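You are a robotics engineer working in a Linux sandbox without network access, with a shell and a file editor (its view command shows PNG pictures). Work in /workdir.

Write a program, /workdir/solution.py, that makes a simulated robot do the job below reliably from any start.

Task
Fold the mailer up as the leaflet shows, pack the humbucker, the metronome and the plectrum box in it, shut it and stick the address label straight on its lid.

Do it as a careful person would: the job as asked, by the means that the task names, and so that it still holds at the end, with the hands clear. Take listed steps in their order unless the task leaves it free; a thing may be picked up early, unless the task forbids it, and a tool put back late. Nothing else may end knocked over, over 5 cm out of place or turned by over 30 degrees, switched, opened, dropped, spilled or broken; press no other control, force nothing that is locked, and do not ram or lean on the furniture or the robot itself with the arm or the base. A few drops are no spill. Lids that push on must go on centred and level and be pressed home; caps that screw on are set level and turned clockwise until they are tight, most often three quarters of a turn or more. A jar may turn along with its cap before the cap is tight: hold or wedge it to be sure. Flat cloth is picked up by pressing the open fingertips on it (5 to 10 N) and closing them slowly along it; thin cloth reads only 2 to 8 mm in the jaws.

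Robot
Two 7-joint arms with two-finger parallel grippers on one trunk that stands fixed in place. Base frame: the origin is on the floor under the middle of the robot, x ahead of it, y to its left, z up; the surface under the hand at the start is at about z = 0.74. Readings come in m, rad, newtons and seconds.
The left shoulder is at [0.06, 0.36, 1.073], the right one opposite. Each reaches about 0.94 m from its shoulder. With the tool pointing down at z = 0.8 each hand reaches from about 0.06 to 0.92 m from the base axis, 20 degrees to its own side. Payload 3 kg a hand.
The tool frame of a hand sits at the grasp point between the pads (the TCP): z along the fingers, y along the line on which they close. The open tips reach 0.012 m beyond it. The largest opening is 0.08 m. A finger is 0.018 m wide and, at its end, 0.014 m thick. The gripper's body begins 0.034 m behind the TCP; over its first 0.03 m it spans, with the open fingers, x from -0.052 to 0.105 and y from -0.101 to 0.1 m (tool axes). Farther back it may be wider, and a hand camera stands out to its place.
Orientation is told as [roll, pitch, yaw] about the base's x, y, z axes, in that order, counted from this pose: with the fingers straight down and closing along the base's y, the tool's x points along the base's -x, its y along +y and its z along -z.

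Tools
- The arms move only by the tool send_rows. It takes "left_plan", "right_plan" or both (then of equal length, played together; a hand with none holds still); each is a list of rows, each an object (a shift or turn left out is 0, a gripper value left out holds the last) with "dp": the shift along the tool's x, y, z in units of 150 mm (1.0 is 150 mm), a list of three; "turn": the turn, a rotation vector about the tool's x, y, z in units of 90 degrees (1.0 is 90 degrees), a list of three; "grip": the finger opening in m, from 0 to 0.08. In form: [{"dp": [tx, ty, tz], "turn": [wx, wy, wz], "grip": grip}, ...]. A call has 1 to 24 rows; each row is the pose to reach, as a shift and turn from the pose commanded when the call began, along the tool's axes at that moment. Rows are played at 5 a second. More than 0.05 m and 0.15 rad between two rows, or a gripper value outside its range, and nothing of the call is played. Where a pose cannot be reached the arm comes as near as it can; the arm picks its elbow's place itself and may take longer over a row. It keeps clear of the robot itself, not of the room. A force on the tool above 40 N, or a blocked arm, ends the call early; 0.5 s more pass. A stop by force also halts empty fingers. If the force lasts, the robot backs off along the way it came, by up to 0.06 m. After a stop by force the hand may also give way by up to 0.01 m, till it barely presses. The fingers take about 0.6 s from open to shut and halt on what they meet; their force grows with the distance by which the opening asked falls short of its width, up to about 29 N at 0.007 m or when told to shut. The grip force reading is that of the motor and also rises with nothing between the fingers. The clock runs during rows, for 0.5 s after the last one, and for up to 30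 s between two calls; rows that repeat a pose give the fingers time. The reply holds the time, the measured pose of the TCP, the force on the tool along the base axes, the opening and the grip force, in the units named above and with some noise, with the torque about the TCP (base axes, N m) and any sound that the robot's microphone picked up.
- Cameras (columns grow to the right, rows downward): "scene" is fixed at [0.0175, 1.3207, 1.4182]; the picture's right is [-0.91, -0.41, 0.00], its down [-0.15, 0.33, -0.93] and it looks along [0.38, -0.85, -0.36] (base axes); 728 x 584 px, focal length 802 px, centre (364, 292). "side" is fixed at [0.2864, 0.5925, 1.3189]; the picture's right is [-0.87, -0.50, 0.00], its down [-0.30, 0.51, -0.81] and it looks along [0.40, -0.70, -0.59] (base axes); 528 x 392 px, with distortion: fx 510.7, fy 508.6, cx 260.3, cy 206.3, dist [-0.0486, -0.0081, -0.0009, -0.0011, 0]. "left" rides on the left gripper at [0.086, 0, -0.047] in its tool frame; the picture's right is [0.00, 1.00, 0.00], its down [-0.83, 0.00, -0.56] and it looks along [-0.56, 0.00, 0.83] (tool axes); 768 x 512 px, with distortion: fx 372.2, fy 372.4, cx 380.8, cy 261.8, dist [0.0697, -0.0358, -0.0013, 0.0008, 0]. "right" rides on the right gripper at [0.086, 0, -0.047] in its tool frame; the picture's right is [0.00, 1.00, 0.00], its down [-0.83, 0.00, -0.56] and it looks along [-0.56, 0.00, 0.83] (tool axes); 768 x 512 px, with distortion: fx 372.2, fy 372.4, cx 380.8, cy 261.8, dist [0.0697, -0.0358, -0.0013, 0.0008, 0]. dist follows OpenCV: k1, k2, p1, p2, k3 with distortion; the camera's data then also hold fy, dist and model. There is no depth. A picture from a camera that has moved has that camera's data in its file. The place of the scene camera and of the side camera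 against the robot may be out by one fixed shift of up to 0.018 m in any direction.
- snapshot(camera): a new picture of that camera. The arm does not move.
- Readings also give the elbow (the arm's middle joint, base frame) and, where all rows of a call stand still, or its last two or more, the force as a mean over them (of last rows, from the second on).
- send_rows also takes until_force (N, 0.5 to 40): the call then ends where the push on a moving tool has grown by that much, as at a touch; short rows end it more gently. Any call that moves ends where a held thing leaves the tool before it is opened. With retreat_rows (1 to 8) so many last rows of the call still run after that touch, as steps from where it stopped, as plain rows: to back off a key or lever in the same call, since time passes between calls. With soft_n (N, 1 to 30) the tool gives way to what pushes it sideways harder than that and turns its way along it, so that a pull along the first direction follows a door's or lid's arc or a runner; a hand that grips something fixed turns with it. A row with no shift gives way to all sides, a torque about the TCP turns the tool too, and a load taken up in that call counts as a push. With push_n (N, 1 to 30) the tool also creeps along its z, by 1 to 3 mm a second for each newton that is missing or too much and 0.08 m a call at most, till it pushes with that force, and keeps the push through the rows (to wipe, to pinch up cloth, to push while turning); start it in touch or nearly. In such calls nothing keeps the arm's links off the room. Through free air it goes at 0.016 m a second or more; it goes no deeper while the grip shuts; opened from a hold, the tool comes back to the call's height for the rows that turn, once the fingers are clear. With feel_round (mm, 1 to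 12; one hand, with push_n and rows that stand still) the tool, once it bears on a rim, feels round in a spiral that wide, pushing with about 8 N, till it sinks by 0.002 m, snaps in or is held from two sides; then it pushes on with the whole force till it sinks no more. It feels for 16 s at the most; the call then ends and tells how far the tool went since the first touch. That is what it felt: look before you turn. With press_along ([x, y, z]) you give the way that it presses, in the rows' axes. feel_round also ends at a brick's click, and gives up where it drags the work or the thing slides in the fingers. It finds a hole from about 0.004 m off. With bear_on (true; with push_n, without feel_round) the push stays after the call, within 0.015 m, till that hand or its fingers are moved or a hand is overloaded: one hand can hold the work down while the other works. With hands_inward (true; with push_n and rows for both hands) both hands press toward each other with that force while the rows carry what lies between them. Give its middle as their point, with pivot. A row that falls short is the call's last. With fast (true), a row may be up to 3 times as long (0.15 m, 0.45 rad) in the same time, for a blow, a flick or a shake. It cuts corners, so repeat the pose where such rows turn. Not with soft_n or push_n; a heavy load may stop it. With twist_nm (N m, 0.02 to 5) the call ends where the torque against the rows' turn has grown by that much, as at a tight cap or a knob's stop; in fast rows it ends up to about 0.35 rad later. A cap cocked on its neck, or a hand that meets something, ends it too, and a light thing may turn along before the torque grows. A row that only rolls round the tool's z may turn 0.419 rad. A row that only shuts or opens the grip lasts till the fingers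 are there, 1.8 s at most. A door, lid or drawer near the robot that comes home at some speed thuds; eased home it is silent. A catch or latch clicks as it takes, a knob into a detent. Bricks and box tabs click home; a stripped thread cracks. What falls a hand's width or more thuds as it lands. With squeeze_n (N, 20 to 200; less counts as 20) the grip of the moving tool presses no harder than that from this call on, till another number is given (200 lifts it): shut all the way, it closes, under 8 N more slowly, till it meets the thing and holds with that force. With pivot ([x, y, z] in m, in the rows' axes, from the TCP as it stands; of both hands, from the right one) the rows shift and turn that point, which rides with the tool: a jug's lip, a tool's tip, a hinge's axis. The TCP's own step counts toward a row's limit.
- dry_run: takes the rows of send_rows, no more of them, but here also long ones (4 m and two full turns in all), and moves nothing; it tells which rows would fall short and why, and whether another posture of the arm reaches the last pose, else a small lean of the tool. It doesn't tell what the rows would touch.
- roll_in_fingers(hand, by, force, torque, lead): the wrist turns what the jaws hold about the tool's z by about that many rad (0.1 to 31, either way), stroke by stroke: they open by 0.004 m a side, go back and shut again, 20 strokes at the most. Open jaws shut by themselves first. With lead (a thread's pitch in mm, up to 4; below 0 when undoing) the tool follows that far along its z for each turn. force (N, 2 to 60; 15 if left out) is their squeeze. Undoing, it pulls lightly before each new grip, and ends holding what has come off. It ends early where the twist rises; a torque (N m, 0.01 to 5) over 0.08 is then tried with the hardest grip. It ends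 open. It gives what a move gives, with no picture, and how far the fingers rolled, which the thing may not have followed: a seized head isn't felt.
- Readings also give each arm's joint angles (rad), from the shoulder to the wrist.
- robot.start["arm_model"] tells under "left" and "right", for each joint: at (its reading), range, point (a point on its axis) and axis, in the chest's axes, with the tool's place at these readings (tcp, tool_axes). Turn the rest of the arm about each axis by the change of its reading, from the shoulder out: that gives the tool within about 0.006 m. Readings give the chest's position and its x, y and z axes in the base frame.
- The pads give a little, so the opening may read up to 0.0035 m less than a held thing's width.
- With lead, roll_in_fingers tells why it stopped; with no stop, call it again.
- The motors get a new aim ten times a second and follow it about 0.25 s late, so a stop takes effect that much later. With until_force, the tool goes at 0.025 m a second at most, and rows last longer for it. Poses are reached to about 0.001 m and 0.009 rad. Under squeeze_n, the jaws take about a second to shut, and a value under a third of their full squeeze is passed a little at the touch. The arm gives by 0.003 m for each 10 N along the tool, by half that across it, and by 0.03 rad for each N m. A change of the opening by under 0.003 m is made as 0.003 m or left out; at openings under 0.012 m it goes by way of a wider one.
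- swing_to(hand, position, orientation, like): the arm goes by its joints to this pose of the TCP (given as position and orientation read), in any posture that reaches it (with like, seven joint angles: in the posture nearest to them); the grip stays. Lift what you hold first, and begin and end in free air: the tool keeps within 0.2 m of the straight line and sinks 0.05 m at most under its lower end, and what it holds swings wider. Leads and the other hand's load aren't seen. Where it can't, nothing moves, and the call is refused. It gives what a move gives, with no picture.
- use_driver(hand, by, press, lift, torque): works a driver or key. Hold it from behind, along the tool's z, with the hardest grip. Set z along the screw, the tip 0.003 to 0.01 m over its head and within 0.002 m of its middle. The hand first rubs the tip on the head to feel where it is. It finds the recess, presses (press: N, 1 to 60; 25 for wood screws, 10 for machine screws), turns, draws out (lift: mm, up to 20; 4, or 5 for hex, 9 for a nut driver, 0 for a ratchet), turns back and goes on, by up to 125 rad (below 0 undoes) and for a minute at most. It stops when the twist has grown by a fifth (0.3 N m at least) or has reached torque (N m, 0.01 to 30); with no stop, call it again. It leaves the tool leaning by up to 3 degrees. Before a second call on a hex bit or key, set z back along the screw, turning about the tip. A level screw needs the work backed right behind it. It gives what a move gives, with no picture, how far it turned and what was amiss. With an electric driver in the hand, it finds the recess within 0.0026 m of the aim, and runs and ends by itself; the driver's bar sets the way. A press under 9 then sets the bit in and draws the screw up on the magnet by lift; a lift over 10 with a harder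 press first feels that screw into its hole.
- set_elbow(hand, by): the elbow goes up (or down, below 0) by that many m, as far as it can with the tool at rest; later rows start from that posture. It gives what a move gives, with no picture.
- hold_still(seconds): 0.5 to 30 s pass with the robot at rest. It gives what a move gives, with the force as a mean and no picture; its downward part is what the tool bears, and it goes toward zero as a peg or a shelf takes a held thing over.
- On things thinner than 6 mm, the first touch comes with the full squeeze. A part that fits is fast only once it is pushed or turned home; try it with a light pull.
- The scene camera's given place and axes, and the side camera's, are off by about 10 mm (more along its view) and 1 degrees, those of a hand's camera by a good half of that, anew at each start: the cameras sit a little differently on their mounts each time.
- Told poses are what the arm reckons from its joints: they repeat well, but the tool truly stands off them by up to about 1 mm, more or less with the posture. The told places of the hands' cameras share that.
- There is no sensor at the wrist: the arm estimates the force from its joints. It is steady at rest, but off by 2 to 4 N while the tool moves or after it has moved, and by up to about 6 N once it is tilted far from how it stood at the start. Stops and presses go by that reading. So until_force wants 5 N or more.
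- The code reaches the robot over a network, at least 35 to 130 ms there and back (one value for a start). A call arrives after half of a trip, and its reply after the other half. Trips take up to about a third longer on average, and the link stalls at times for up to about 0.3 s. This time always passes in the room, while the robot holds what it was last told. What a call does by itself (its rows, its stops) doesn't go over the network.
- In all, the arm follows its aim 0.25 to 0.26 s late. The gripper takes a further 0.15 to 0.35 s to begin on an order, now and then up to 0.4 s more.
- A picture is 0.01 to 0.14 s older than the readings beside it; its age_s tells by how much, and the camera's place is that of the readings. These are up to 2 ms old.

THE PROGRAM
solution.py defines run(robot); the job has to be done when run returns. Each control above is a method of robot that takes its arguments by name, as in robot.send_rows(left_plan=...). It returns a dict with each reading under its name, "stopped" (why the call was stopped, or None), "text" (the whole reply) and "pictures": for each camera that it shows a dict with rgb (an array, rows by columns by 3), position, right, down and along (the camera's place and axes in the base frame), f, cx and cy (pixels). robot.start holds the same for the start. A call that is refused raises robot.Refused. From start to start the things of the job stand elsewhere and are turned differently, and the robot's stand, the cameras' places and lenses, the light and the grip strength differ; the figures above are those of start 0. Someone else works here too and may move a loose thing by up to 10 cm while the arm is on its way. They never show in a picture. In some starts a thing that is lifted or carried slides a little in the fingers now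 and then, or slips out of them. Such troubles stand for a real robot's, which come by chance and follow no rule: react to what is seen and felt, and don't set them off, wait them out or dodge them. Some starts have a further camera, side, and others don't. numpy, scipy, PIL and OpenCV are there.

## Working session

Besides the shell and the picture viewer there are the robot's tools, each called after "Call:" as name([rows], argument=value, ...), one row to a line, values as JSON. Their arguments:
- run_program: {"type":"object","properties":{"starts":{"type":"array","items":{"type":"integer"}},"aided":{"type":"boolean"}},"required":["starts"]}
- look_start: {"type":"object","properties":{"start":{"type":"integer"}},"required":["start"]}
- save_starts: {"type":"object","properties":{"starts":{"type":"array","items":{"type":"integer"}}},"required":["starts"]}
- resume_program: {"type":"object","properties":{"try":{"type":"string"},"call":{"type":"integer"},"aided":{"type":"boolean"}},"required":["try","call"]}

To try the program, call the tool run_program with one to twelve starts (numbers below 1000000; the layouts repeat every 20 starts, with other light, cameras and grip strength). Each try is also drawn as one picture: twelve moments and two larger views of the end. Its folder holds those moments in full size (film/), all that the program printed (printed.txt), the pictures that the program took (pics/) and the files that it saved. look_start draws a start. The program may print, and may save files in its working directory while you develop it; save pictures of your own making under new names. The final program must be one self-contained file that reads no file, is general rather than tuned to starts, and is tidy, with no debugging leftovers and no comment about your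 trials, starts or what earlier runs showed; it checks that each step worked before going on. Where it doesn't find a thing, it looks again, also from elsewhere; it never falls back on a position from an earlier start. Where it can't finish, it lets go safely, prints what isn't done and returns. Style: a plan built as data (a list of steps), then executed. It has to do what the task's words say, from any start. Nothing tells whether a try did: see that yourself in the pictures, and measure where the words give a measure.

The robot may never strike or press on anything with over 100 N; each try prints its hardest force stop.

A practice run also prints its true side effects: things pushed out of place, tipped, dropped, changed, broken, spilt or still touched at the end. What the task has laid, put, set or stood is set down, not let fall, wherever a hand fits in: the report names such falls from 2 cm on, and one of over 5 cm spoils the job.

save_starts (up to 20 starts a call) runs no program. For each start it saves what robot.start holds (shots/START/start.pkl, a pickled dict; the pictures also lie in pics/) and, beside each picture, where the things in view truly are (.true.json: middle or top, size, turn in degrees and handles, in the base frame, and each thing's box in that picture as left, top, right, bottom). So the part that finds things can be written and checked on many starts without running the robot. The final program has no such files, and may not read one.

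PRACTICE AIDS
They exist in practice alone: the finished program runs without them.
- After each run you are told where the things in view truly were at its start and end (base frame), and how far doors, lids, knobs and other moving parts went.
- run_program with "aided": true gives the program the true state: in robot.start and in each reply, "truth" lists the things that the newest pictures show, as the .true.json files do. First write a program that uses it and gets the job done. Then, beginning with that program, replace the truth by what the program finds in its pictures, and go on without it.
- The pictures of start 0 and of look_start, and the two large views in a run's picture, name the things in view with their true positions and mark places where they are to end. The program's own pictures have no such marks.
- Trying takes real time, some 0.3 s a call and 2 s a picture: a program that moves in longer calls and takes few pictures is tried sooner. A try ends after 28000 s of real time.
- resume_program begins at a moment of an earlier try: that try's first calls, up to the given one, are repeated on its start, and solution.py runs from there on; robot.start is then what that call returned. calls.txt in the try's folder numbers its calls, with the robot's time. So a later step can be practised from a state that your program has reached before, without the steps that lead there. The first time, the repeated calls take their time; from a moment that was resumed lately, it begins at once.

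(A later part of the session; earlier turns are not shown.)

```bash
cd /workdir && wc -l src/*.py && cat src/a_geometry.py src/b_arms.py src/c_model.py
```

```text
  109 src/a_geometry.py
  181 src/b_arms.py
   97 src/c_model.py
  272 src/d_eyes.py
  102 src/e_job.py
  363 src/f_bench.py
  324 src/g_fold.py
  165 src/h_pack.py
  114 src/i_label.py
   55 src/j_plan.py
   16 src/x_click.py
   78 src/x_dev.py
   10 src/x_survey.py
 1886 total
"""Fold a roll-end mailer, pack three things in it, shut it and label it.

Lengths are in mm and angles in degrees, except where they go to or come from the robot.
The mailer's frame has its origin under the middle of its floor: u runs along the front wall
(to the right, seen from the front), v towards the lid and z up.
"""
import itertools
import math
import re
from collections import namedtuple
from contextlib import contextmanager, suppress
from functools import partial

import cv2
import numpy as np
from scipy.optimize import least_squares
from scipy.spatial.transform import Rotation

HANDS = ("left", "right")
TABLE_Z = 740.0
TIP = 12.0                      # how far the fingertips reach beyond the TCP
DOWN = np.diag([-1.0, 1.0, -1.0])

Pose = namedtuple("Pose", "p R grip", defaults=(None,))


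class Trouble(Exception):
    """A step did not go as it should."""


# ---------------------------------------------------------------- geometry

def vec(*values):
    return np.array(values, float)


def unit(angle):
    return vec(math.cos(math.radians(angle)), math.sin(math.radians(angle)))


def bearing(d):
    return math.degrees(math.atan2(d[1], d[0]))


def wrap(angle, period=360):
    return (angle + period / 2) % period - period / 2


def turn(axis, angle=1.0):
    """Rotation by angle about axis, whose length scales the angle."""
    return cv2.Rodrigues(np.asarray(axis, float) * math.radians(angle))[0]


def spin(angle):
    return turn((0, 0, 1), angle)


def rotvec(R):
    return Rotation.from_matrix(R).as_rotvec()


def blend(table, x):
    """Interpolate the columns of a table at the value x of its first one."""
    table = np.array(table, float)
    return [np.interp(x, table[:, 0], column) for column in table[:, 1:].T]


def swivel(pose, centre, axis, angle):
    Q = turn(axis, angle)
    return Pose(centre + Q @ (pose.p - centre), Q @ pose.R, pose.grip)


def raised(pose, height):
    return pose._replace(p=pose.p + vec(0, 0, height))


class Frame:
    """A place on the table. With side -1 it is mirrored: u then counts to the left."""

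    def __init__(self, x, y, yaw, side=1):
        self.x, self.y, self.yaw, self.side = x, y, yaw, side
        self.origin, self.axes = vec(x, y, TABLE_Z), spin(yaw)
        self.hand, self.other = HANDS[::-side]

    def seen_from(self, side):
        return Frame(self.x, self.y, self.yaw, side)

    def point(self, u, v, z):
        return self.origin + self.axes @ vec(self.side * u, v, z)

    def local(self, p):
        return (np.asarray(p) - self.origin) @ self.axes * (self.side, 1, 1)

    def at(self, point, camera, lean=0, to=0, x=0, y=0, back=0, grip=None):
        """The pose that puts a point of the fingertips' plane (x, y in the tool) on point.

        The camera's side of the hand faces the bearing camera, the hand leans by lean towards
        the bearing to, and it is drawn back along its fingers by back.
        """
        if self.side < 0:
            camera, to = 180 - camera, 180 - to
        R = self.axes @ turn((*unit(to + 90), 0), lean) @ spin(camera + 180) @ DOWN
        return Pose(self.point(*point) - R @ vec(x, self.side * y, TIP + back), R, grip)


def robot_frame(side):
    """The robot's own place, as a frame: u counts out to that side and v ahead."""
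    return Frame(0, 0, -90, side)


# ---------------------------------------------------------------- arms

# Arm postures: joint angles of an arm that points straight ahead with its hand unturned.
POSTURES = {
    "upright": (0.3, 0.4, -0.3, 2.3, 0.0, 0.8, 0.0),
    "lean back": (-0.6, 0.4, 0.6, 2.6, -1.9, 0.55, 1.9),
    "lean in": (0.0, 0.4, 0.0, 2.5, -1.6, 0.6, 1.6),
    "lean out": (0.9, 0.5, -0.7, 2.4, 1.7, 0.4, -1.7),
}
SHOULDER = vec(60, -360, 1073)


def split(R, hand):
    """An orientation as a lean vector and a heading within the wrist's range, in rad."""
    up = -R[:, 2]
    axis = vec(-up[1], up[0], 0)
    size = np.linalg.norm(axis)
    lean = axis * math.atan2(size, up[2]) / max(size, 1e-9)
    level = cv2.Rodrigues(-lean)[0] @ R @ DOWN
    side = 1 if hand == "right" else -1
    heading = (side * math.atan2(level[1, 0], level[0, 0]) + 2.2) % (2 * math.pi) - 2.2
    return np.append(lean, side * heading)


def join(parts):
    return cv2.Rodrigues(parts[:3])[0] @ spin(math.degrees(parts[3])) @ DOWN


def skeleton(model, angles):
    """The tool's pose and the places of the joints, in the chest's frame (m), at these joint angles."""
    R, shift, joints = np.eye(3), np.zeros(3), []
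    for at, point, axis, angle in zip(model["at"], model["point"], model["axis"], angles):
        joints.append(R @ point + shift)
        Q = turn(R @ axis, math.degrees(angle - at))
        R, shift = Q @ R, Q @ (shift - joints[-1]) + joints[-1]
    return Pose(R @ model["tcp"] + shift, R @ np.transpose(model["tool_axes"])), np.array(joints)


class Arms:
    """Moves the hands through poses given in the base frame."""

    def __init__(self, robot):
        self.robot, self.reading, self.clicked = robot, robot.start, False
        self.aim = {hand: self.pose(hand) for hand in HANDS}

    def call(self, control, **arguments):
        try:
            reply = getattr(self.robot, control)(**arguments)
        except self.robot.Refused as refusal:
            raise Trouble(f"{control} was refused: {refusal}") from None
        if "left_position" in reply:
            self.reading = reply
        self.clicked |= "click" in reply["text"]
        return reply

    def pose(self, hand):
        R = Rotation.from_euler("xyz", self.reading[hand + "_orientation"]).as_matrix()
        return Pose(vec(*self.reading[hand + "_position"]) * 1000, R @ DOWN)

    def force(self, hand):
        return vec(*self.reading[hand + "_ft_force"])

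    def opening(self, hand):
        return self.reading[hand + "_gripper_width"] * 1000

    def sync(self, *hands):
        self.aim.update({hand: self.pose(hand) for hand in hands})

    def wait(self, seconds):
        self.call("hold_still", seconds=seconds)

    def rows(self, paths, step):
        """Cut the paths into rows of equal number that the arms can play."""
        rows = {hand: [] for hand in paths}
        last = {hand: self.aim[hand] for hand in paths}
        for i in range(max(map(len, paths.values()))):
            goal = {hand: path[min(i, len(path) - 1)] for hand, path in paths.items()}
            start = {hand: split(last[hand].R, hand) for hand in paths}
            change = {hand: split(goal[hand].R, hand) - start[hand] for hand in paths}
            count = math.ceil(max(
                max(np.linalg.norm(goal[hand].p - last[hand].p) / step,
                    np.linalg.norm(change[hand]) / 0.12,
                    np.linalg.norm(rotvec(last[hand].R.T @ goal[hand].R)) / 0.12)
                for hand in paths) - 1e-6)
            for t in np.linspace(0, 1, max(count, 1) + 1)[1:]:
                for hand in paths:
                    p = last[hand].p + (goal[hand].p - last[hand].p) * t
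                    rows[hand].append(Pose(p, join(start[hand] + change[hand] * t), goal[hand].grip))
            last = goal
        return rows

    def plan(self, hand, poses):
        p, R, _ = self.aim[hand]
        plan = []
        for pose in poses:
            row = {"dp": (R.T @ (pose.p - p) / 150).tolist(),
                   "turn": (rotvec(R.T @ pose.R) / (math.pi / 2)).tolist()}
            if pose.grip is not None:
                row["grip"] = float(np.clip(pose.grip, 0, 80)) / 1000
            plan.append(row)
        return plan

    def both(self, paths, step=30, **options):
        """Play a path for each hand named. Tells whether a touch that was asked for ended it."""
        rows = self.rows(paths, step)
        while any(rows.values()):
            plans = {hand + "_plan": self.plan(hand, poses[:24]) for hand, poses in rows.items()}
            reply = self.call("send_rows", **plans, **options)
            stopped = reply["stopped"] or ""
            if "left the tool" in stopped:
                done = int(re.search(r"row (\d+)", reply["text"]).group(1)) - 1
                count = len(next(iter(rows.values())))
                rows = {hand: rows.get(hand, [self.aim[hand]] * count)[done:] for hand in HANDS}
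                self.sync(*HANDS)
                rows = self.rows(rows, step)
                continue
            for hand, poses in rows.items():
                self.aim[hand] = poses[:24][-1]._replace(grip=None)
                del poses[:24]
            if stopped or "out of reach" in reply["text"]:
                self.sync(*paths)
                if "as much as was asked" in stopped:
                    return True
                raise Trouble(stopped or "a pose is out of reach")
        return False

    def go(self, hand, *poses, **options):
        return self.both({hand: poses}, **options)

    def grip(self, hand, opening):
        self.go(hand, self.aim[hand]._replace(grip=opening))

    def pinch(self, hand, card):
        self.grip(hand, 0)
        if not 1.2 < self.opening(hand) < 5:
            raise Trouble(card + " is not in the fingers")

    def joints_for(self, hand, pose, posture):
        """Joint angles like the posture's that reach the pose, off their limits and with the elbow kept in."""
        model, side = self.robot.start["arm_model"][hand], 1 if hand == "right" else -1
        low, high = np.transpose(model["range"])
        azimuth = math.radians(bearing(pose.p[:2] * (1, side) - SHOULDER[:2]))
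        like = POSTURES[posture] + vec(azimuth, 0, 0, 0, 0, 0, azimuth - side * split(pose.R, hand)[3])

        def misfit(angles):
            tool, joints = skeleton(model, angles)
            return np.hstack([300 * (tool.p - (pose.p - (0, 0, SHOULDER[2])) / 1000), 100 * rotvec(tool.R @ pose.R.T),
                              2 * np.maximum(0.35 - np.minimum(angles - low, high - angles), 0),
                              30 * np.maximum(-0.39 - side * joints[2:4, 1], 0), 0.3 * (angles - like)])

        return least_squares(misfit, np.clip(like, low + 0.1, high - 0.1), bounds=(low, high), max_nfev=40).x

    def swing(self, hand, pose, posture="upright"):
        """Go to a pose in free air by the joints, to end in the posture named."""
        like = self.joints_for(hand, pose, posture)
        other = HANDS[hand == "left"]
        for _ in range(3):
            stopped = self.call("swing_to", hand=hand, position=(pose.p / 1000).tolist(), like=like.tolist(),
                                orientation=Rotation.from_matrix(pose.R @ DOWN).as_euler("xyz").tolist())["stopped"]
            if not stopped:
                break
            aim = self.aim[other]
            self.sync(*HANDS)
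            if "left the tool" not in stopped:
                raise Trouble(stopped)
            self.go(other, aim)
        self.wait(0.5)
        self.sync(hand)
        self.go(hand, pose)

    def travel(self, hand, pose):
        """Go to a pose high over the bench. Rows let the elbow wander, so wide turns are swung."""
        if np.linalg.norm(rotvec(self.aim[hand].R.T @ pose.R)) < 0.5:
            self.go(hand, pose, step=45)
            off = self.reading[hand + "_joint angles"] - self.joints_for(hand, pose, "upright")
            if self.reading[hand + "_elbow"][1] > -0.4 and np.abs(off).max() < 0.8:
                return
        self.swing(hand, pose)


# ---------------------------------------------------------------- the things of the job

CARD = 2.8                      # thickness of the card
HINGE = CARD / 2                # height of the creases in the flat blank
TOP = 55.6                      # height of the folded box
# For each item: its size, the colour that tells it, how far that colour spreads round its
# middle, and the block that shows against the table (the humbucker's sides mirror the table).
Item = namedtuple("Item", "length width height colour mark shown")
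ITEMS = {
    "humbucker": Item(84, 38, 20, "silver", (36, 8), (68.5, 37, 17, 18)),
    "metronome": Item(64, 40, 18, "green", (8, 8), (62.5, 39, 0, 16)),
    "plectrum box": Item(50, 38, 18, "red", (42, 30), (50, 38, 0, 17)),
}
LABEL = (80, 60)
FEEDER_TOP = 76.0


def oblong(u0, u1, v0, v1):
    return [(u0, v0), (u1, v0), (u1, v1), (u0, v1)]


def prism(outline, z0, z1):
    return np.array([(u, v, z) for z in (z0, z1) for u, v in outline], float)


def mailer_panels():
    """For each panel of the blank: its parent, a point on its crease, the crease's axis, its corners."""
    tuck = [(82, 204.1)] + [tuple((60, 228.3) + 22 * unit(a)) for a in range(0, 91, 15)]
    ear = [(95, 55), (138, 55), (142.2, 59), (142.2, 86.9), (117.5, 101.3), (95, 102.6)]
    wing = [(87, 106), (97, 110), (107, 116.5), (117.5, 128), (124.5, 139), (130, 150), (130, 182.2), (87, 197.5)]
    panels = {
        "floor": (None, (0, 51.5), (-1, 0), oblong(-98.3, 98.3, -51.5, 51.5)),
        "front wall": ("floor", (0, -51.5), (-1, 0), oblong(-95, 95, -104.5, -51.5)),
        "back wall": ("floor", (0, 51.5), (1, 0), oblong(-95, 95, 51.5, 104.4)),
        "lid": ("back wall", (0, 104.4), (1, 0), oblong(-87, 87, 104.4, 204.1)),
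        "tuck flap": ("lid", (0, 204.1), (1, 0), tuck + [(-u, v) for u, v in tuck]),
    }
    for side, hand in zip((-1, 1), HANDS):
        for name, parent, crease, outline in (
                ("front ear", "front wall", 95, [(u, -v) for u, v in ear]),
                ("back ear", "back wall", 95, ear),
                ("lid wing", "lid", 87, wing),
                ("outer wall", "floor", 98.3, oblong(98.3, 151.1, -52.8, 52.8)),
                ("wall top", hand + " outer wall", 151.1, oblong(151.1, 158, -48.7, 48.7)),
                ("inner wall", hand + " wall top", 158, [(158, -48.7), (209, -45.4), (209, 45.4), (158, 48.7)])):
            panels[f"{hand} {name}"] = (parent, (side * crease, 0), (0, -side), [(side * u, v) for u, v in outline])
    return {name: (parent, vec(*point, HINGE), vec(*axis, 0), prism(outline, 0, CARD))
            for name, (parent, point, axis, outline) in panels.items()}


PANELS = mailer_panels()
SPRINGY = ("floor", "front wall", "back wall", "lid", "tuck flap", "left lid wing", "right lid wing")


def folded(angles):
    """The mailer's panels as solids in its own frame, with its creases at these angles."""
    moves, solids = {None: (np.eye(3), np.zeros(3))}, []
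    for name, (parent, point, axis, corners) in PANELS.items():
        R, shift = moves[parent]
        Q = turn(axis, angles.get(name, 0))
        R, shift = moves[name] = R @ Q, shift + R @ (point - Q @ point)
        solids.append(corners @ R.T + shift)
    return solids


def block(length, width, z0, z1):
    return prism(oblong(-length / 2, length / 2, -width / 2, width / 2), z0, z1)


def morph(mask, operation, size):
    return cv2.morphologyEx(np.uint8(mask), operation, np.ones((size, size), np.uint8)) > 0


def fringe(solids, margin, z=0, count=40):
    """Points at height z round the solids' footprint, that far outside it (inside, below 0)."""
    canvas = np.zeros((800, 800), np.uint8)
    for solid in solids:
        cv2.fillConvexPoly(canvas, cv2.convexHull(np.int32(solid[:, :2] + 400.5)), 1)
    canvas = np.uint8(morph(canvas, cv2.MORPH_CLOSE, 7))
    disc = cv2.getStructuringElement(cv2.MORPH_ELLIPSE, (2 * abs(margin) + 1,) * 2)
    canvas = (cv2.dilate if margin > 0 else cv2.erode)(canvas, disc)
    line = max(cv2.findContours(canvas, cv2.RETR_EXTERNAL, cv2.CHAIN_APPROX_NONE)[0], key=len)[:, 0] - 400
    return np.insert(line[np.linspace(0, len(line), count, endpoint=False).astype(int)] * 1.0, 2, z, 1)


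def placed(points, x, y, yaw):
    return points @ spin(yaw).T + (x, y, TABLE_Z)


def mailer_at(place, angles):
    return [placed(solid, *place) for solid in folded(angles)]


FEEDER = prism(oblong(-62, 62, -8, 112), 0, FEEDER_TOP)           # in the frame of the label that it holds out
HAND = fringe([block(64, 202, 0, 0), prism(oblong(-52, 105, -20, 20), 0, 0)], 1, count=60)   # seen from above
```

```bash
cd /workdir && cat src/d_eyes.py src/e_job.py
```

```text
# ---------------------------------------------------------------- seeing

MOUNT_SLACK = (8, 8, 12, 1, 1, 1)     # how far a camera's place and turn may be off


def warmth(rgb):
    """The picture's red against blue, red against green, and brightness."""
    red, green, blue = cv2.split(cv2.GaussianBlur(rgb.astype(np.float32), (0, 0), 0.8) + 8)
    return np.log(red / blue), np.log(red / green), (red + green + blue) / 3


class Camera:
    """What is known of a hand's camera: the table's colour in it, and how its mount is off."""

    def __init__(self, picture):
        hue, flush, level = warmth(picture["rgb"])
        table = (level > 45) & (hue < np.quantile(hue[level > 45], 0.25))
        self.hue, self.flush = np.median(hue[table]), np.median(flush[table])
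        self.error = np.zeros(len(MOUNT_SLACK))


class View:
    """A picture, with its pixels sorted by colour."""

    def __init__(self, camera, picture, opening):
        self.camera, self.picture = camera, picture
        self.place = vec(*picture["position"]) * 1000
        self.axes = np.array([picture[axis] for axis in ("right", "down", "along")], float).T
        self.rgb = cv2.GaussianBlur(picture["rgb"].astype(np.float32), (0, 0), 0.8)
        hue, flush, level = warmth(picture["rgb"])
        hue, flush = hue - camera.hue, flush - camera.flush
        level = level / np.median(level[(hue < 0.2) & (level > 45)].tolist() or 100)
        table, red = (hue < 0.2) & (level > 0.36) & (level < 1.55), flush > 0.75
        card = (hue > 0.7) & ~red
        grey = ~(table | card | red)
        green = np.uint8(grey & (level > 0.7) & (flush - 0.55 * hue < -0.05))
        green = cv2.dilate(cv2.erode(green, np.ones((3, 3), np.uint8)), np.ones((17, 17), np.uint8)) > 0
        white = grey & (level > 1.3)
        mailer = card | morph(card, cv2.MORPH_DILATE, 13) & morph(table, cv2.MORPH_DILATE, 13) & ~table & (level < 0.7)
        colours = {"table": table, "card": card, "mailer": mailer, "not mailer": ~mailer, "ground": table | card, "thing": grey | red,
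                   "red": red, "green": green, "not green": ~green, "silver": grey & (level > 0.8) & ~green,
                   "dark": grey & (level < 0.9), "white": white, "not white": ~white}
        clear = self.without_fingers(opening)
        self.colours = {name: (mask & clear).astype(np.float32) for name, mask in colours.items()}
        self.colours["seen"] = clear.astype(np.float32)

    def without_fingers(self, opening):
        mask = np.ones(self.rgb.shape[:2], np.uint8)
        lens = vec(86, 0, -47)
        axes = np.array([(0, 1, 0), (-0.83, 0, -0.56), (-0.56, 0, 0.83)])
        for side in (-1, 1):
            finger = [(x, side * (opening / 2 + y), z) for x in (-11, 12)
                      for y, z in ((-2, 13), (15, 13), (-2, -8), (8, -25), (27, -25))]
            pixels = self.project(self.place + (finger - lens) @ axes.T @ self.axes.T)
            cv2.fillConvexPoly(mask, cv2.convexHull(pixels.astype(np.int32)), 0)
        return mask > 0

    def project(self, points):
        error, picture = self.camera.error, self.picture
        q = (points - self.place - self.axes @ error[:3]) @ (self.axes @ turn(error[3:]))
        depth = np.maximum(q[..., 2], 1)
        x, y = q[..., 0] / depth, q[..., 1] / depth
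        k1, k2, p1, p2, k3 = picture.get("dist", (0,) * 5)
        r2 = np.minimum(x * x + y * y, 1.8)
        gain = 1 + r2 * (k1 + r2 * (k2 + r2 * k3))
        x, y = (x * gain + 2 * p1 * x * y + p2 * (r2 + 2 * x * x) * (r2 < 1.8),
                y * gain + 2 * p2 * x * y + p1 * (r2 + 2 * y * y) * (r2 < 1.8))
        pixels = np.stack([picture["f"] * x + picture["cx"], picture.get("fy", picture["f"]) * y + picture["cy"]], -1)
        return np.clip(pixels, -9000, 9000)

    def read(self, colour, points):
        """How much of that colour each of the points shows."""
        return sample(self.colours[colour], self.project(points))

    def cover(self, solids):
        """How much more card than background the solids cover."""
        mask = np.zeros(self.rgb.shape[:2], np.uint8)
        for solid in solids:
            cv2.fillConvexPoly(mask, cv2.convexHull(np.int32(self.project(solid))), 1)
        card, table, seen = (cv2.mean(self.colours[name], mask)[0] for name in ("card", "table", "seen"))
        return cv2.countNonZero(mask) * (1.5 * card - 0.5 * table - 0.5 * seen)

    def outline(self, solids):
        """Points on the solids' silhouette, each as two corners, a share between them and a normal."""
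        corners = self.project(np.vstack(solids)).astype(np.float32)
        ahead = (np.vstack(solids) - self.place) @ self.axes[:, 2] > 40
        covered, rows, first = np.zeros(self.rgb.shape[:2], np.uint8), [], 0
        for solid in solids:
            own = np.arange(first, first + len(solid))
            first += len(solid)
            if not ahead[own].all():
                continue
            hull = own[cv2.convexHull(corners[own], returnPoints=False)[:, 0]]
            cv2.fillConvexPoly(covered, np.int32(corners[hull] * 16), 1, shift=4)
            for a, b in zip(hull, np.roll(hull, -1)):
                dx, dy = corners[b] - corners[a]
                length = math.hypot(dx, dy)
                count = min(int(length / 5), 60)
                rows += [(a, b, (i + 0.5) / count, dy / length, -dx / length) for i in range(count)]
        rows = np.array(rows).reshape(-1, 5)
        pixels = self.project(along(np.vstack(solids), rows))
        free = sample(covered, pixels[:, None] + rows[:, None, 3:] * [[2], [4]]).max(1, initial=0) == 0
        return rows[free & (sample(self.colours["seen"], pixels) > 0.5)]

    def edges(self, solids, inside, outside, reach):
        """The silhouette's points that have an edge between the two colours near, and those edges."""
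        rows = self.outline(solids)
        start = self.project(along(np.vstack(solids), rows))
        offsets = np.arange(-reach - 3, reach + 4)
        line = start[:, None] + rows[:, None, 3:] * offsets[:, None]
        gate = sample(self.colours[inside], line)[:, :-6] * sample(self.colours[outside], line)[:, 6:] > 0.5
        shade = sample(self.rgb, line)
        slope = np.abs(shade[:, 2:] - shade[:, :-2]).sum(-1)
        best = (gate * slope[:, 2:-2] * (1 - 0.5 * np.abs(offsets[3:-3]) / reach)).argmax(1)
        near = best[:, None] + np.arange(1, 4)
        weights = np.take_along_axis(slope, near, 1) ** 2 + 1e-6
        shift = (offsets[1:-1][near] * weights).sum(1) / weights.sum(1)
        found = gate.any(1)
        return rows[found], (start + rows[:, 3:] * shift[:, None])[found]


def sample(image, pixels):
    if not pixels.size:
        return np.zeros(pixels.shape[:-1] + image.shape[2:])
    grid = pixels.reshape(len(pixels), -1, 2).astype(np.float32)
    return cv2.remap(image, grid, None, cv2.INTER_LINEAR).reshape(pixels.shape[:-1] + image.shape[2:])


def along(corners, rows):
    a, b = corners[rows[:, 0].astype(int)], corners[rows[:, 1].astype(int)]
    return a + (b - a) * rows[:, 2:3]


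def scores(views, probes, places):
    """For each place (x, y, yaw) of a thing, how well the probes show their colours.

    A probe is a colour and the points, in the thing's own frame, that should have it.
    """
    score = np.ones(len(places))
    for yaw in np.unique(places[:, 2]):
        chosen = places[:, 2] == yaw
        for colour, points in probes:
            points = placed(points, 0, 0, yaw) + places[chosen, None] * (1, 1, 0)
            pixels = [view.project(points) for view in views]
            hits, seen = (sum(sample(view.colours[name], p) for view, p in zip(views, pixels))
                          for name in (colour, "seen"))
            score[chosen] *= ((hits + 0.003) / (seen + 0.01)).mean(1)
    return score


def grid(centre, reach, step):
    axes = [c + s * np.arange(-int(r / s), int(r / s) + 1) for c, r, s in zip(centre, reach, step)]
    return np.stack(np.meshgrid(*axes), -1).reshape(-1, 3).astype(float)


def locate(views, probes, centre, reach, step):
    """The best place within reach of centre, and its score: search coarsely, then round the best few."""
    places, step = grid(centre, reach, step), vec(*step)
    for count in (20, 3):
        best = places[np.argsort(-scores(views, probes, places))[:count]]
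        step = step / 2.5
        places = np.vstack([grid(place, step * 1.5, step) for place in best])
    score = scores(views, probes, places)
    return places[score.argmax()], score.max()


def fit(views, shape, guess, slack, inside, outside="table", reaches=(9, 6, 4, 3, 3)):
    """Adjust the values that shape turns into solids until their silhouette lies on the pictures' edges.

    Gives the values and the share of the silhouette that lies on an edge.
    """
    values = guess = vec(*guess)
    for reach in reaches:
        solids = shape(values)
        matches = [view.edges(solids, inside, outside, reach) for view in views]

        def gaps(values):
            corners = np.vstack(shape(values))
            return np.concatenate([((view.project(along(corners, rows)) - edges) * rows[:, 3:]).sum(1)
                                   for view, (rows, edges) in zip(views, matches)])

        def misfit(values):
            gap = gaps(values)
            return np.append(0.3 * gap / (1 + (3 * gap / reach) ** 2) ** 0.375, (values - guess) / slack)

        values = least_squares(misfit, values, x_scale=slack, max_nfev=12).x
    solids = shape(values)
    return values, np.sum(np.abs(gaps(values)) < 2) / max(sum(len(view.outline(solids)) for view in views), 1)


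def find_mailer(views, centre, reach, angles):
    solids = folded(angles)
    faces = np.vstack([solid.mean(0) + 0.7 * (solid[::3] - solid.mean(0)) for solid in solids])
    probes = [("card", fringe(solids, -10) if not angles else faces), ("not mailer", fringe(solids, 10))]
    return locate(views, probes, centre, reach, (18, 18, 9))[0]


def find_angles(views, place, angles, names):
    """The crease angles, with those named chosen anew from their whole range."""
    angles, tried = dict(angles), np.arange(0, 101, 4.0)
    for name in names:
        cover = [sum(view.cover(mailer_at(place, {**angles, name: a})) for view in views) for a in tried]
        angles[name] = tried[np.argmax(cover - 4 * np.abs(tried - angles.get(name, 0)))]
    return angles


def fit_mailer(views, place, angles, names):
    """The mailer's place and the named crease angles near those given, and how well they fit."""
    values, share = fit(views, lambda values: mailer_at(values[:3], {**angles, **dict(zip(names, values[3:]))}),
                        (*place, *map(angles.get, names)), (8, 8, 3) + (4,) * len(names), "mailer", "not mailer",
                        (16, 10, 6, 4, 3))
    return values[:3], {**angles, **dict(zip(names, values[3:]))}, share


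def calibrate(views, cameras, place):
    """Find how the cameras are off from their pictures of the flat blank. Gives its place and the fit."""
    def shape(values):
        for camera, error in zip(cameras, values[3:].reshape(2, -1)):
            camera.error = error
        return mailer_at(values[:3], {})

    values, share = fit(views, shape, (*place, *np.zeros(12)), (20, 20, 10) + MOUNT_SLACK * 2, "card", "table",
                        (24, 16, 10, 6, 4, 3))
    return values[:3], share


def lies_at(views, name, place):
    """Whether something of the item's size lies close to that place."""
    return locate(views, [("thing", fringe([block(*ITEMS[name].shown)], -8, 19, 16))], place, (10, 10, 0), (5, 5, 5))[1] > 0.5


def find_item(views, name, centre, reach):
    """The item's place if it shows within reach of centre, else None."""
    item = ITEMS[name]
    solid = block(*item.shown)
    probes = [("thing", fringe([solid], -4, 16, 16)), ("ground", fringe([solid], 14, 10, 16)),
              (item.colour, block(*item.mark, 17, 17)[:4])]
    if item.colour != "green":
        probes.append(("not green", fringe([solid], -12, 17, 12)))
    place, score = locate(views, probes, (*centre, 0), (*reach, 89), (10, 10, 20))
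    place, share = max((fit(views, lambda place: [placed(solid, *place)], place + (0, 0, yaw), (15, 15, 25),
                            "thing", "ground") for yaw in (0, 90)), key=lambda result: result[1])
    return place if score > 0.5 and share > 0.55 else None


def find_label(views, centre, reach, z, behind=()):
    """The place of the label lying at height z if it shows within reach of centre, else None."""
    solid = block(*LABEL, z - 0.2, z)
    probes = [("white", fringe([solid], -4, z, 16)), ("not white", fringe([solid], 10, z, 16)), *behind]
    place, score = locate(views, probes, centre, reach, (10, 10, 15))
    place, share = fit(views, lambda place: [placed(solid, *place)], place, (15, 15, 25), "white", "not white")
    return place if score > 0.45 and share > 0.55 else None


def find_edge(views):
    """How far ahead the table begins. Only cameras above the table see its edge without its side."""
    x, y = np.meshgrid(np.arange(150, 560, 0.5), np.arange(-420, 420, 10.0))
    points = np.stack([x, y, np.full_like(x, TABLE_Z)], -1)
    starts = []
    for view in views:
        table, other = view.read("table", points) > 0.5, view.read("seen", points) - view.read("ground", points) > 0.5
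        for on, off in zip(table, other):
            i = np.argmax(np.convolve(on, np.ones(30))[29:] == 30)
            if i > 20 and off[i - 20:i - 4].all() and x[0, i] < view.place[0] - 20:
                starts.append(x[0, i])
    if len(starts) < 10:
        raise Trouble("the table's edge is not in sight")
    starts = vec(*starts)
    near = np.abs(starts[:, None] - starts) < 4
    return np.median(starts[near[near.sum(1).argmax()]])


# ---------------------------------------------------------------- the state of the job

class Room:
    """A map of how far each spot of the bench is from anything in the way."""

    CELL = 4
    SPOTS = np.insert(np.mgrid[100:1000:CELL, -700:700:CELL], 2, TABLE_Z, 0).transpose(1, 2, 0).astype(float)

    def __init__(self, blocked):
        self.blocked = blocked
        outside, inside = (cv2.distanceTransform(np.uint8(mask), cv2.DIST_L2, 5) for mask in (~blocked, blocked))
        self.distance = np.minimum(outside - inside, 250) * self.CELL

    @classmethod
    def cells(cls, points):
        return (points - cls.SPOTS[0, 0])[..., 1::-1] / cls.CELL

    @classmethod
    def under(cls, solids):
        mask = np.zeros(cls.SPOTS.shape[:2], np.uint8)
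        for solid in solids:
            cv2.fillConvexPoly(mask, cv2.convexHull(np.int32(cls.cells(solid) + 0.5)), 1)
        return mask > 0

    def with_(self, solids):
        return Room(self.blocked | self.under(solids))

    def crowding(self, points, places, margin):
        """For each place of a shape, how deep its points come into the margin round what is in the way."""
        x, y, yaw = vec(*places).T[..., None]
        spots = (points[:, 0] + 1j * points[:, 1]) * np.exp(1j * np.radians(yaw)) + x + 1j * y
        spots = np.dstack([spots.real, spots.imag, 0 * spots.real])
        return np.maximum(margin - sample(self.distance, self.cells(spots)), 0).max(1)


class Job:
    """The robot and what it knows of the bench."""

    def __init__(self, robot):
        self.arms = Arms(robot)
        self.cameras = {}
        self.place, self.angles = None, {}      # of the mailer
        self.items, self.label = {}, None       # where they were last seen
        self.edge, self.sites = None, {}
        self.room = self.bulky = None           # all that is in the way, and the bulky part of it
        self.locked, self.labelled = set(), False       # the creases that tabs hold

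    def box(self, side=1):
        return Frame(*self.place, side)

    def view(self, hand):
        picture = self.arms.call("snapshot", camera=hand)["pictures"][hand]
        if hand not in self.cameras:
            self.cameras[hand] = Camera(picture)
        return View(self.cameras[hand], picture, self.arms.opening(hand))

    def views_from(self, poses):
        for hand, pose in poses.items():
            self.arms.travel(hand, pose)
        self.arms.wait(0.5)
        return [self.view(hand) for hand in poses]

    def look(self, *changed):
        """Find the mailer from both ends: as expected, with other angles at the creases changed, or moved."""
        views, changed = [], [name for name in changed if name not in self.locked]
        self.angles = {**dict.fromkeys(changed, 0), **self.angles}
        loose = [name for name in self.angles if name in SPRINGY or name in changed]
        for ahead, height, enough in ((0, 230, 0.8), (-70, 300, 0.77), (60, 340, 0.68)):
            ends = [Frame(*self.place[:2], -90, side) for side in (-1, 1)]
            views += self.views_from({end.hand: station(end, ahead, height) for end in ends})
            fits = [fit_mailer(views, self.place, self.angles, loose)]
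            if fits[0][2] < 0.86:
                for place in (fits[0][0], find_mailer(views, self.place, (126, 126, 45), self.angles)):
                    fits.append(fit_mailer(views, place, find_angles(views, place, self.angles, changed), loose))
            place, angles, share = max(fits, key=lambda fit: fit[2])
            if share > enough:
                self.place, self.angles = place, angles
                return
        raise Trouble("the mailer does not look as it should")

    def back_off(self):
        """Let go gently and take both hands up and away, as far as each will go."""
        arms = self.arms
        for hand in HANDS:
            with suppress(Trouble):
                arms.sync(hand)
                pose = arms.aim[hand]
                back = pose._replace(p=pose.p - 60 * pose.R[:, 2])
                arms.go(hand, raised(pose, 3)._replace(grip=arms.opening(hand) + 45))
                arms.go(hand, raised(back, 10), raised(back, max(1000 - back.p[2], 10)), step=15)
        for side in (-1, 1, -1):
            with suppress(Trouble):
                arms.swing(robot_frame(side).hand, robot_frame(side).at((240, 480, 290), -90, grip=80))


def station(end, ahead=0, height=230):
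    """Where a hand waits and looks, beside its end of the mailer."""
    pose = end.at((200, ahead, height), 0, grip=80)
    pose.p[0] = max(pose.p[0], 450)
    return pose
```

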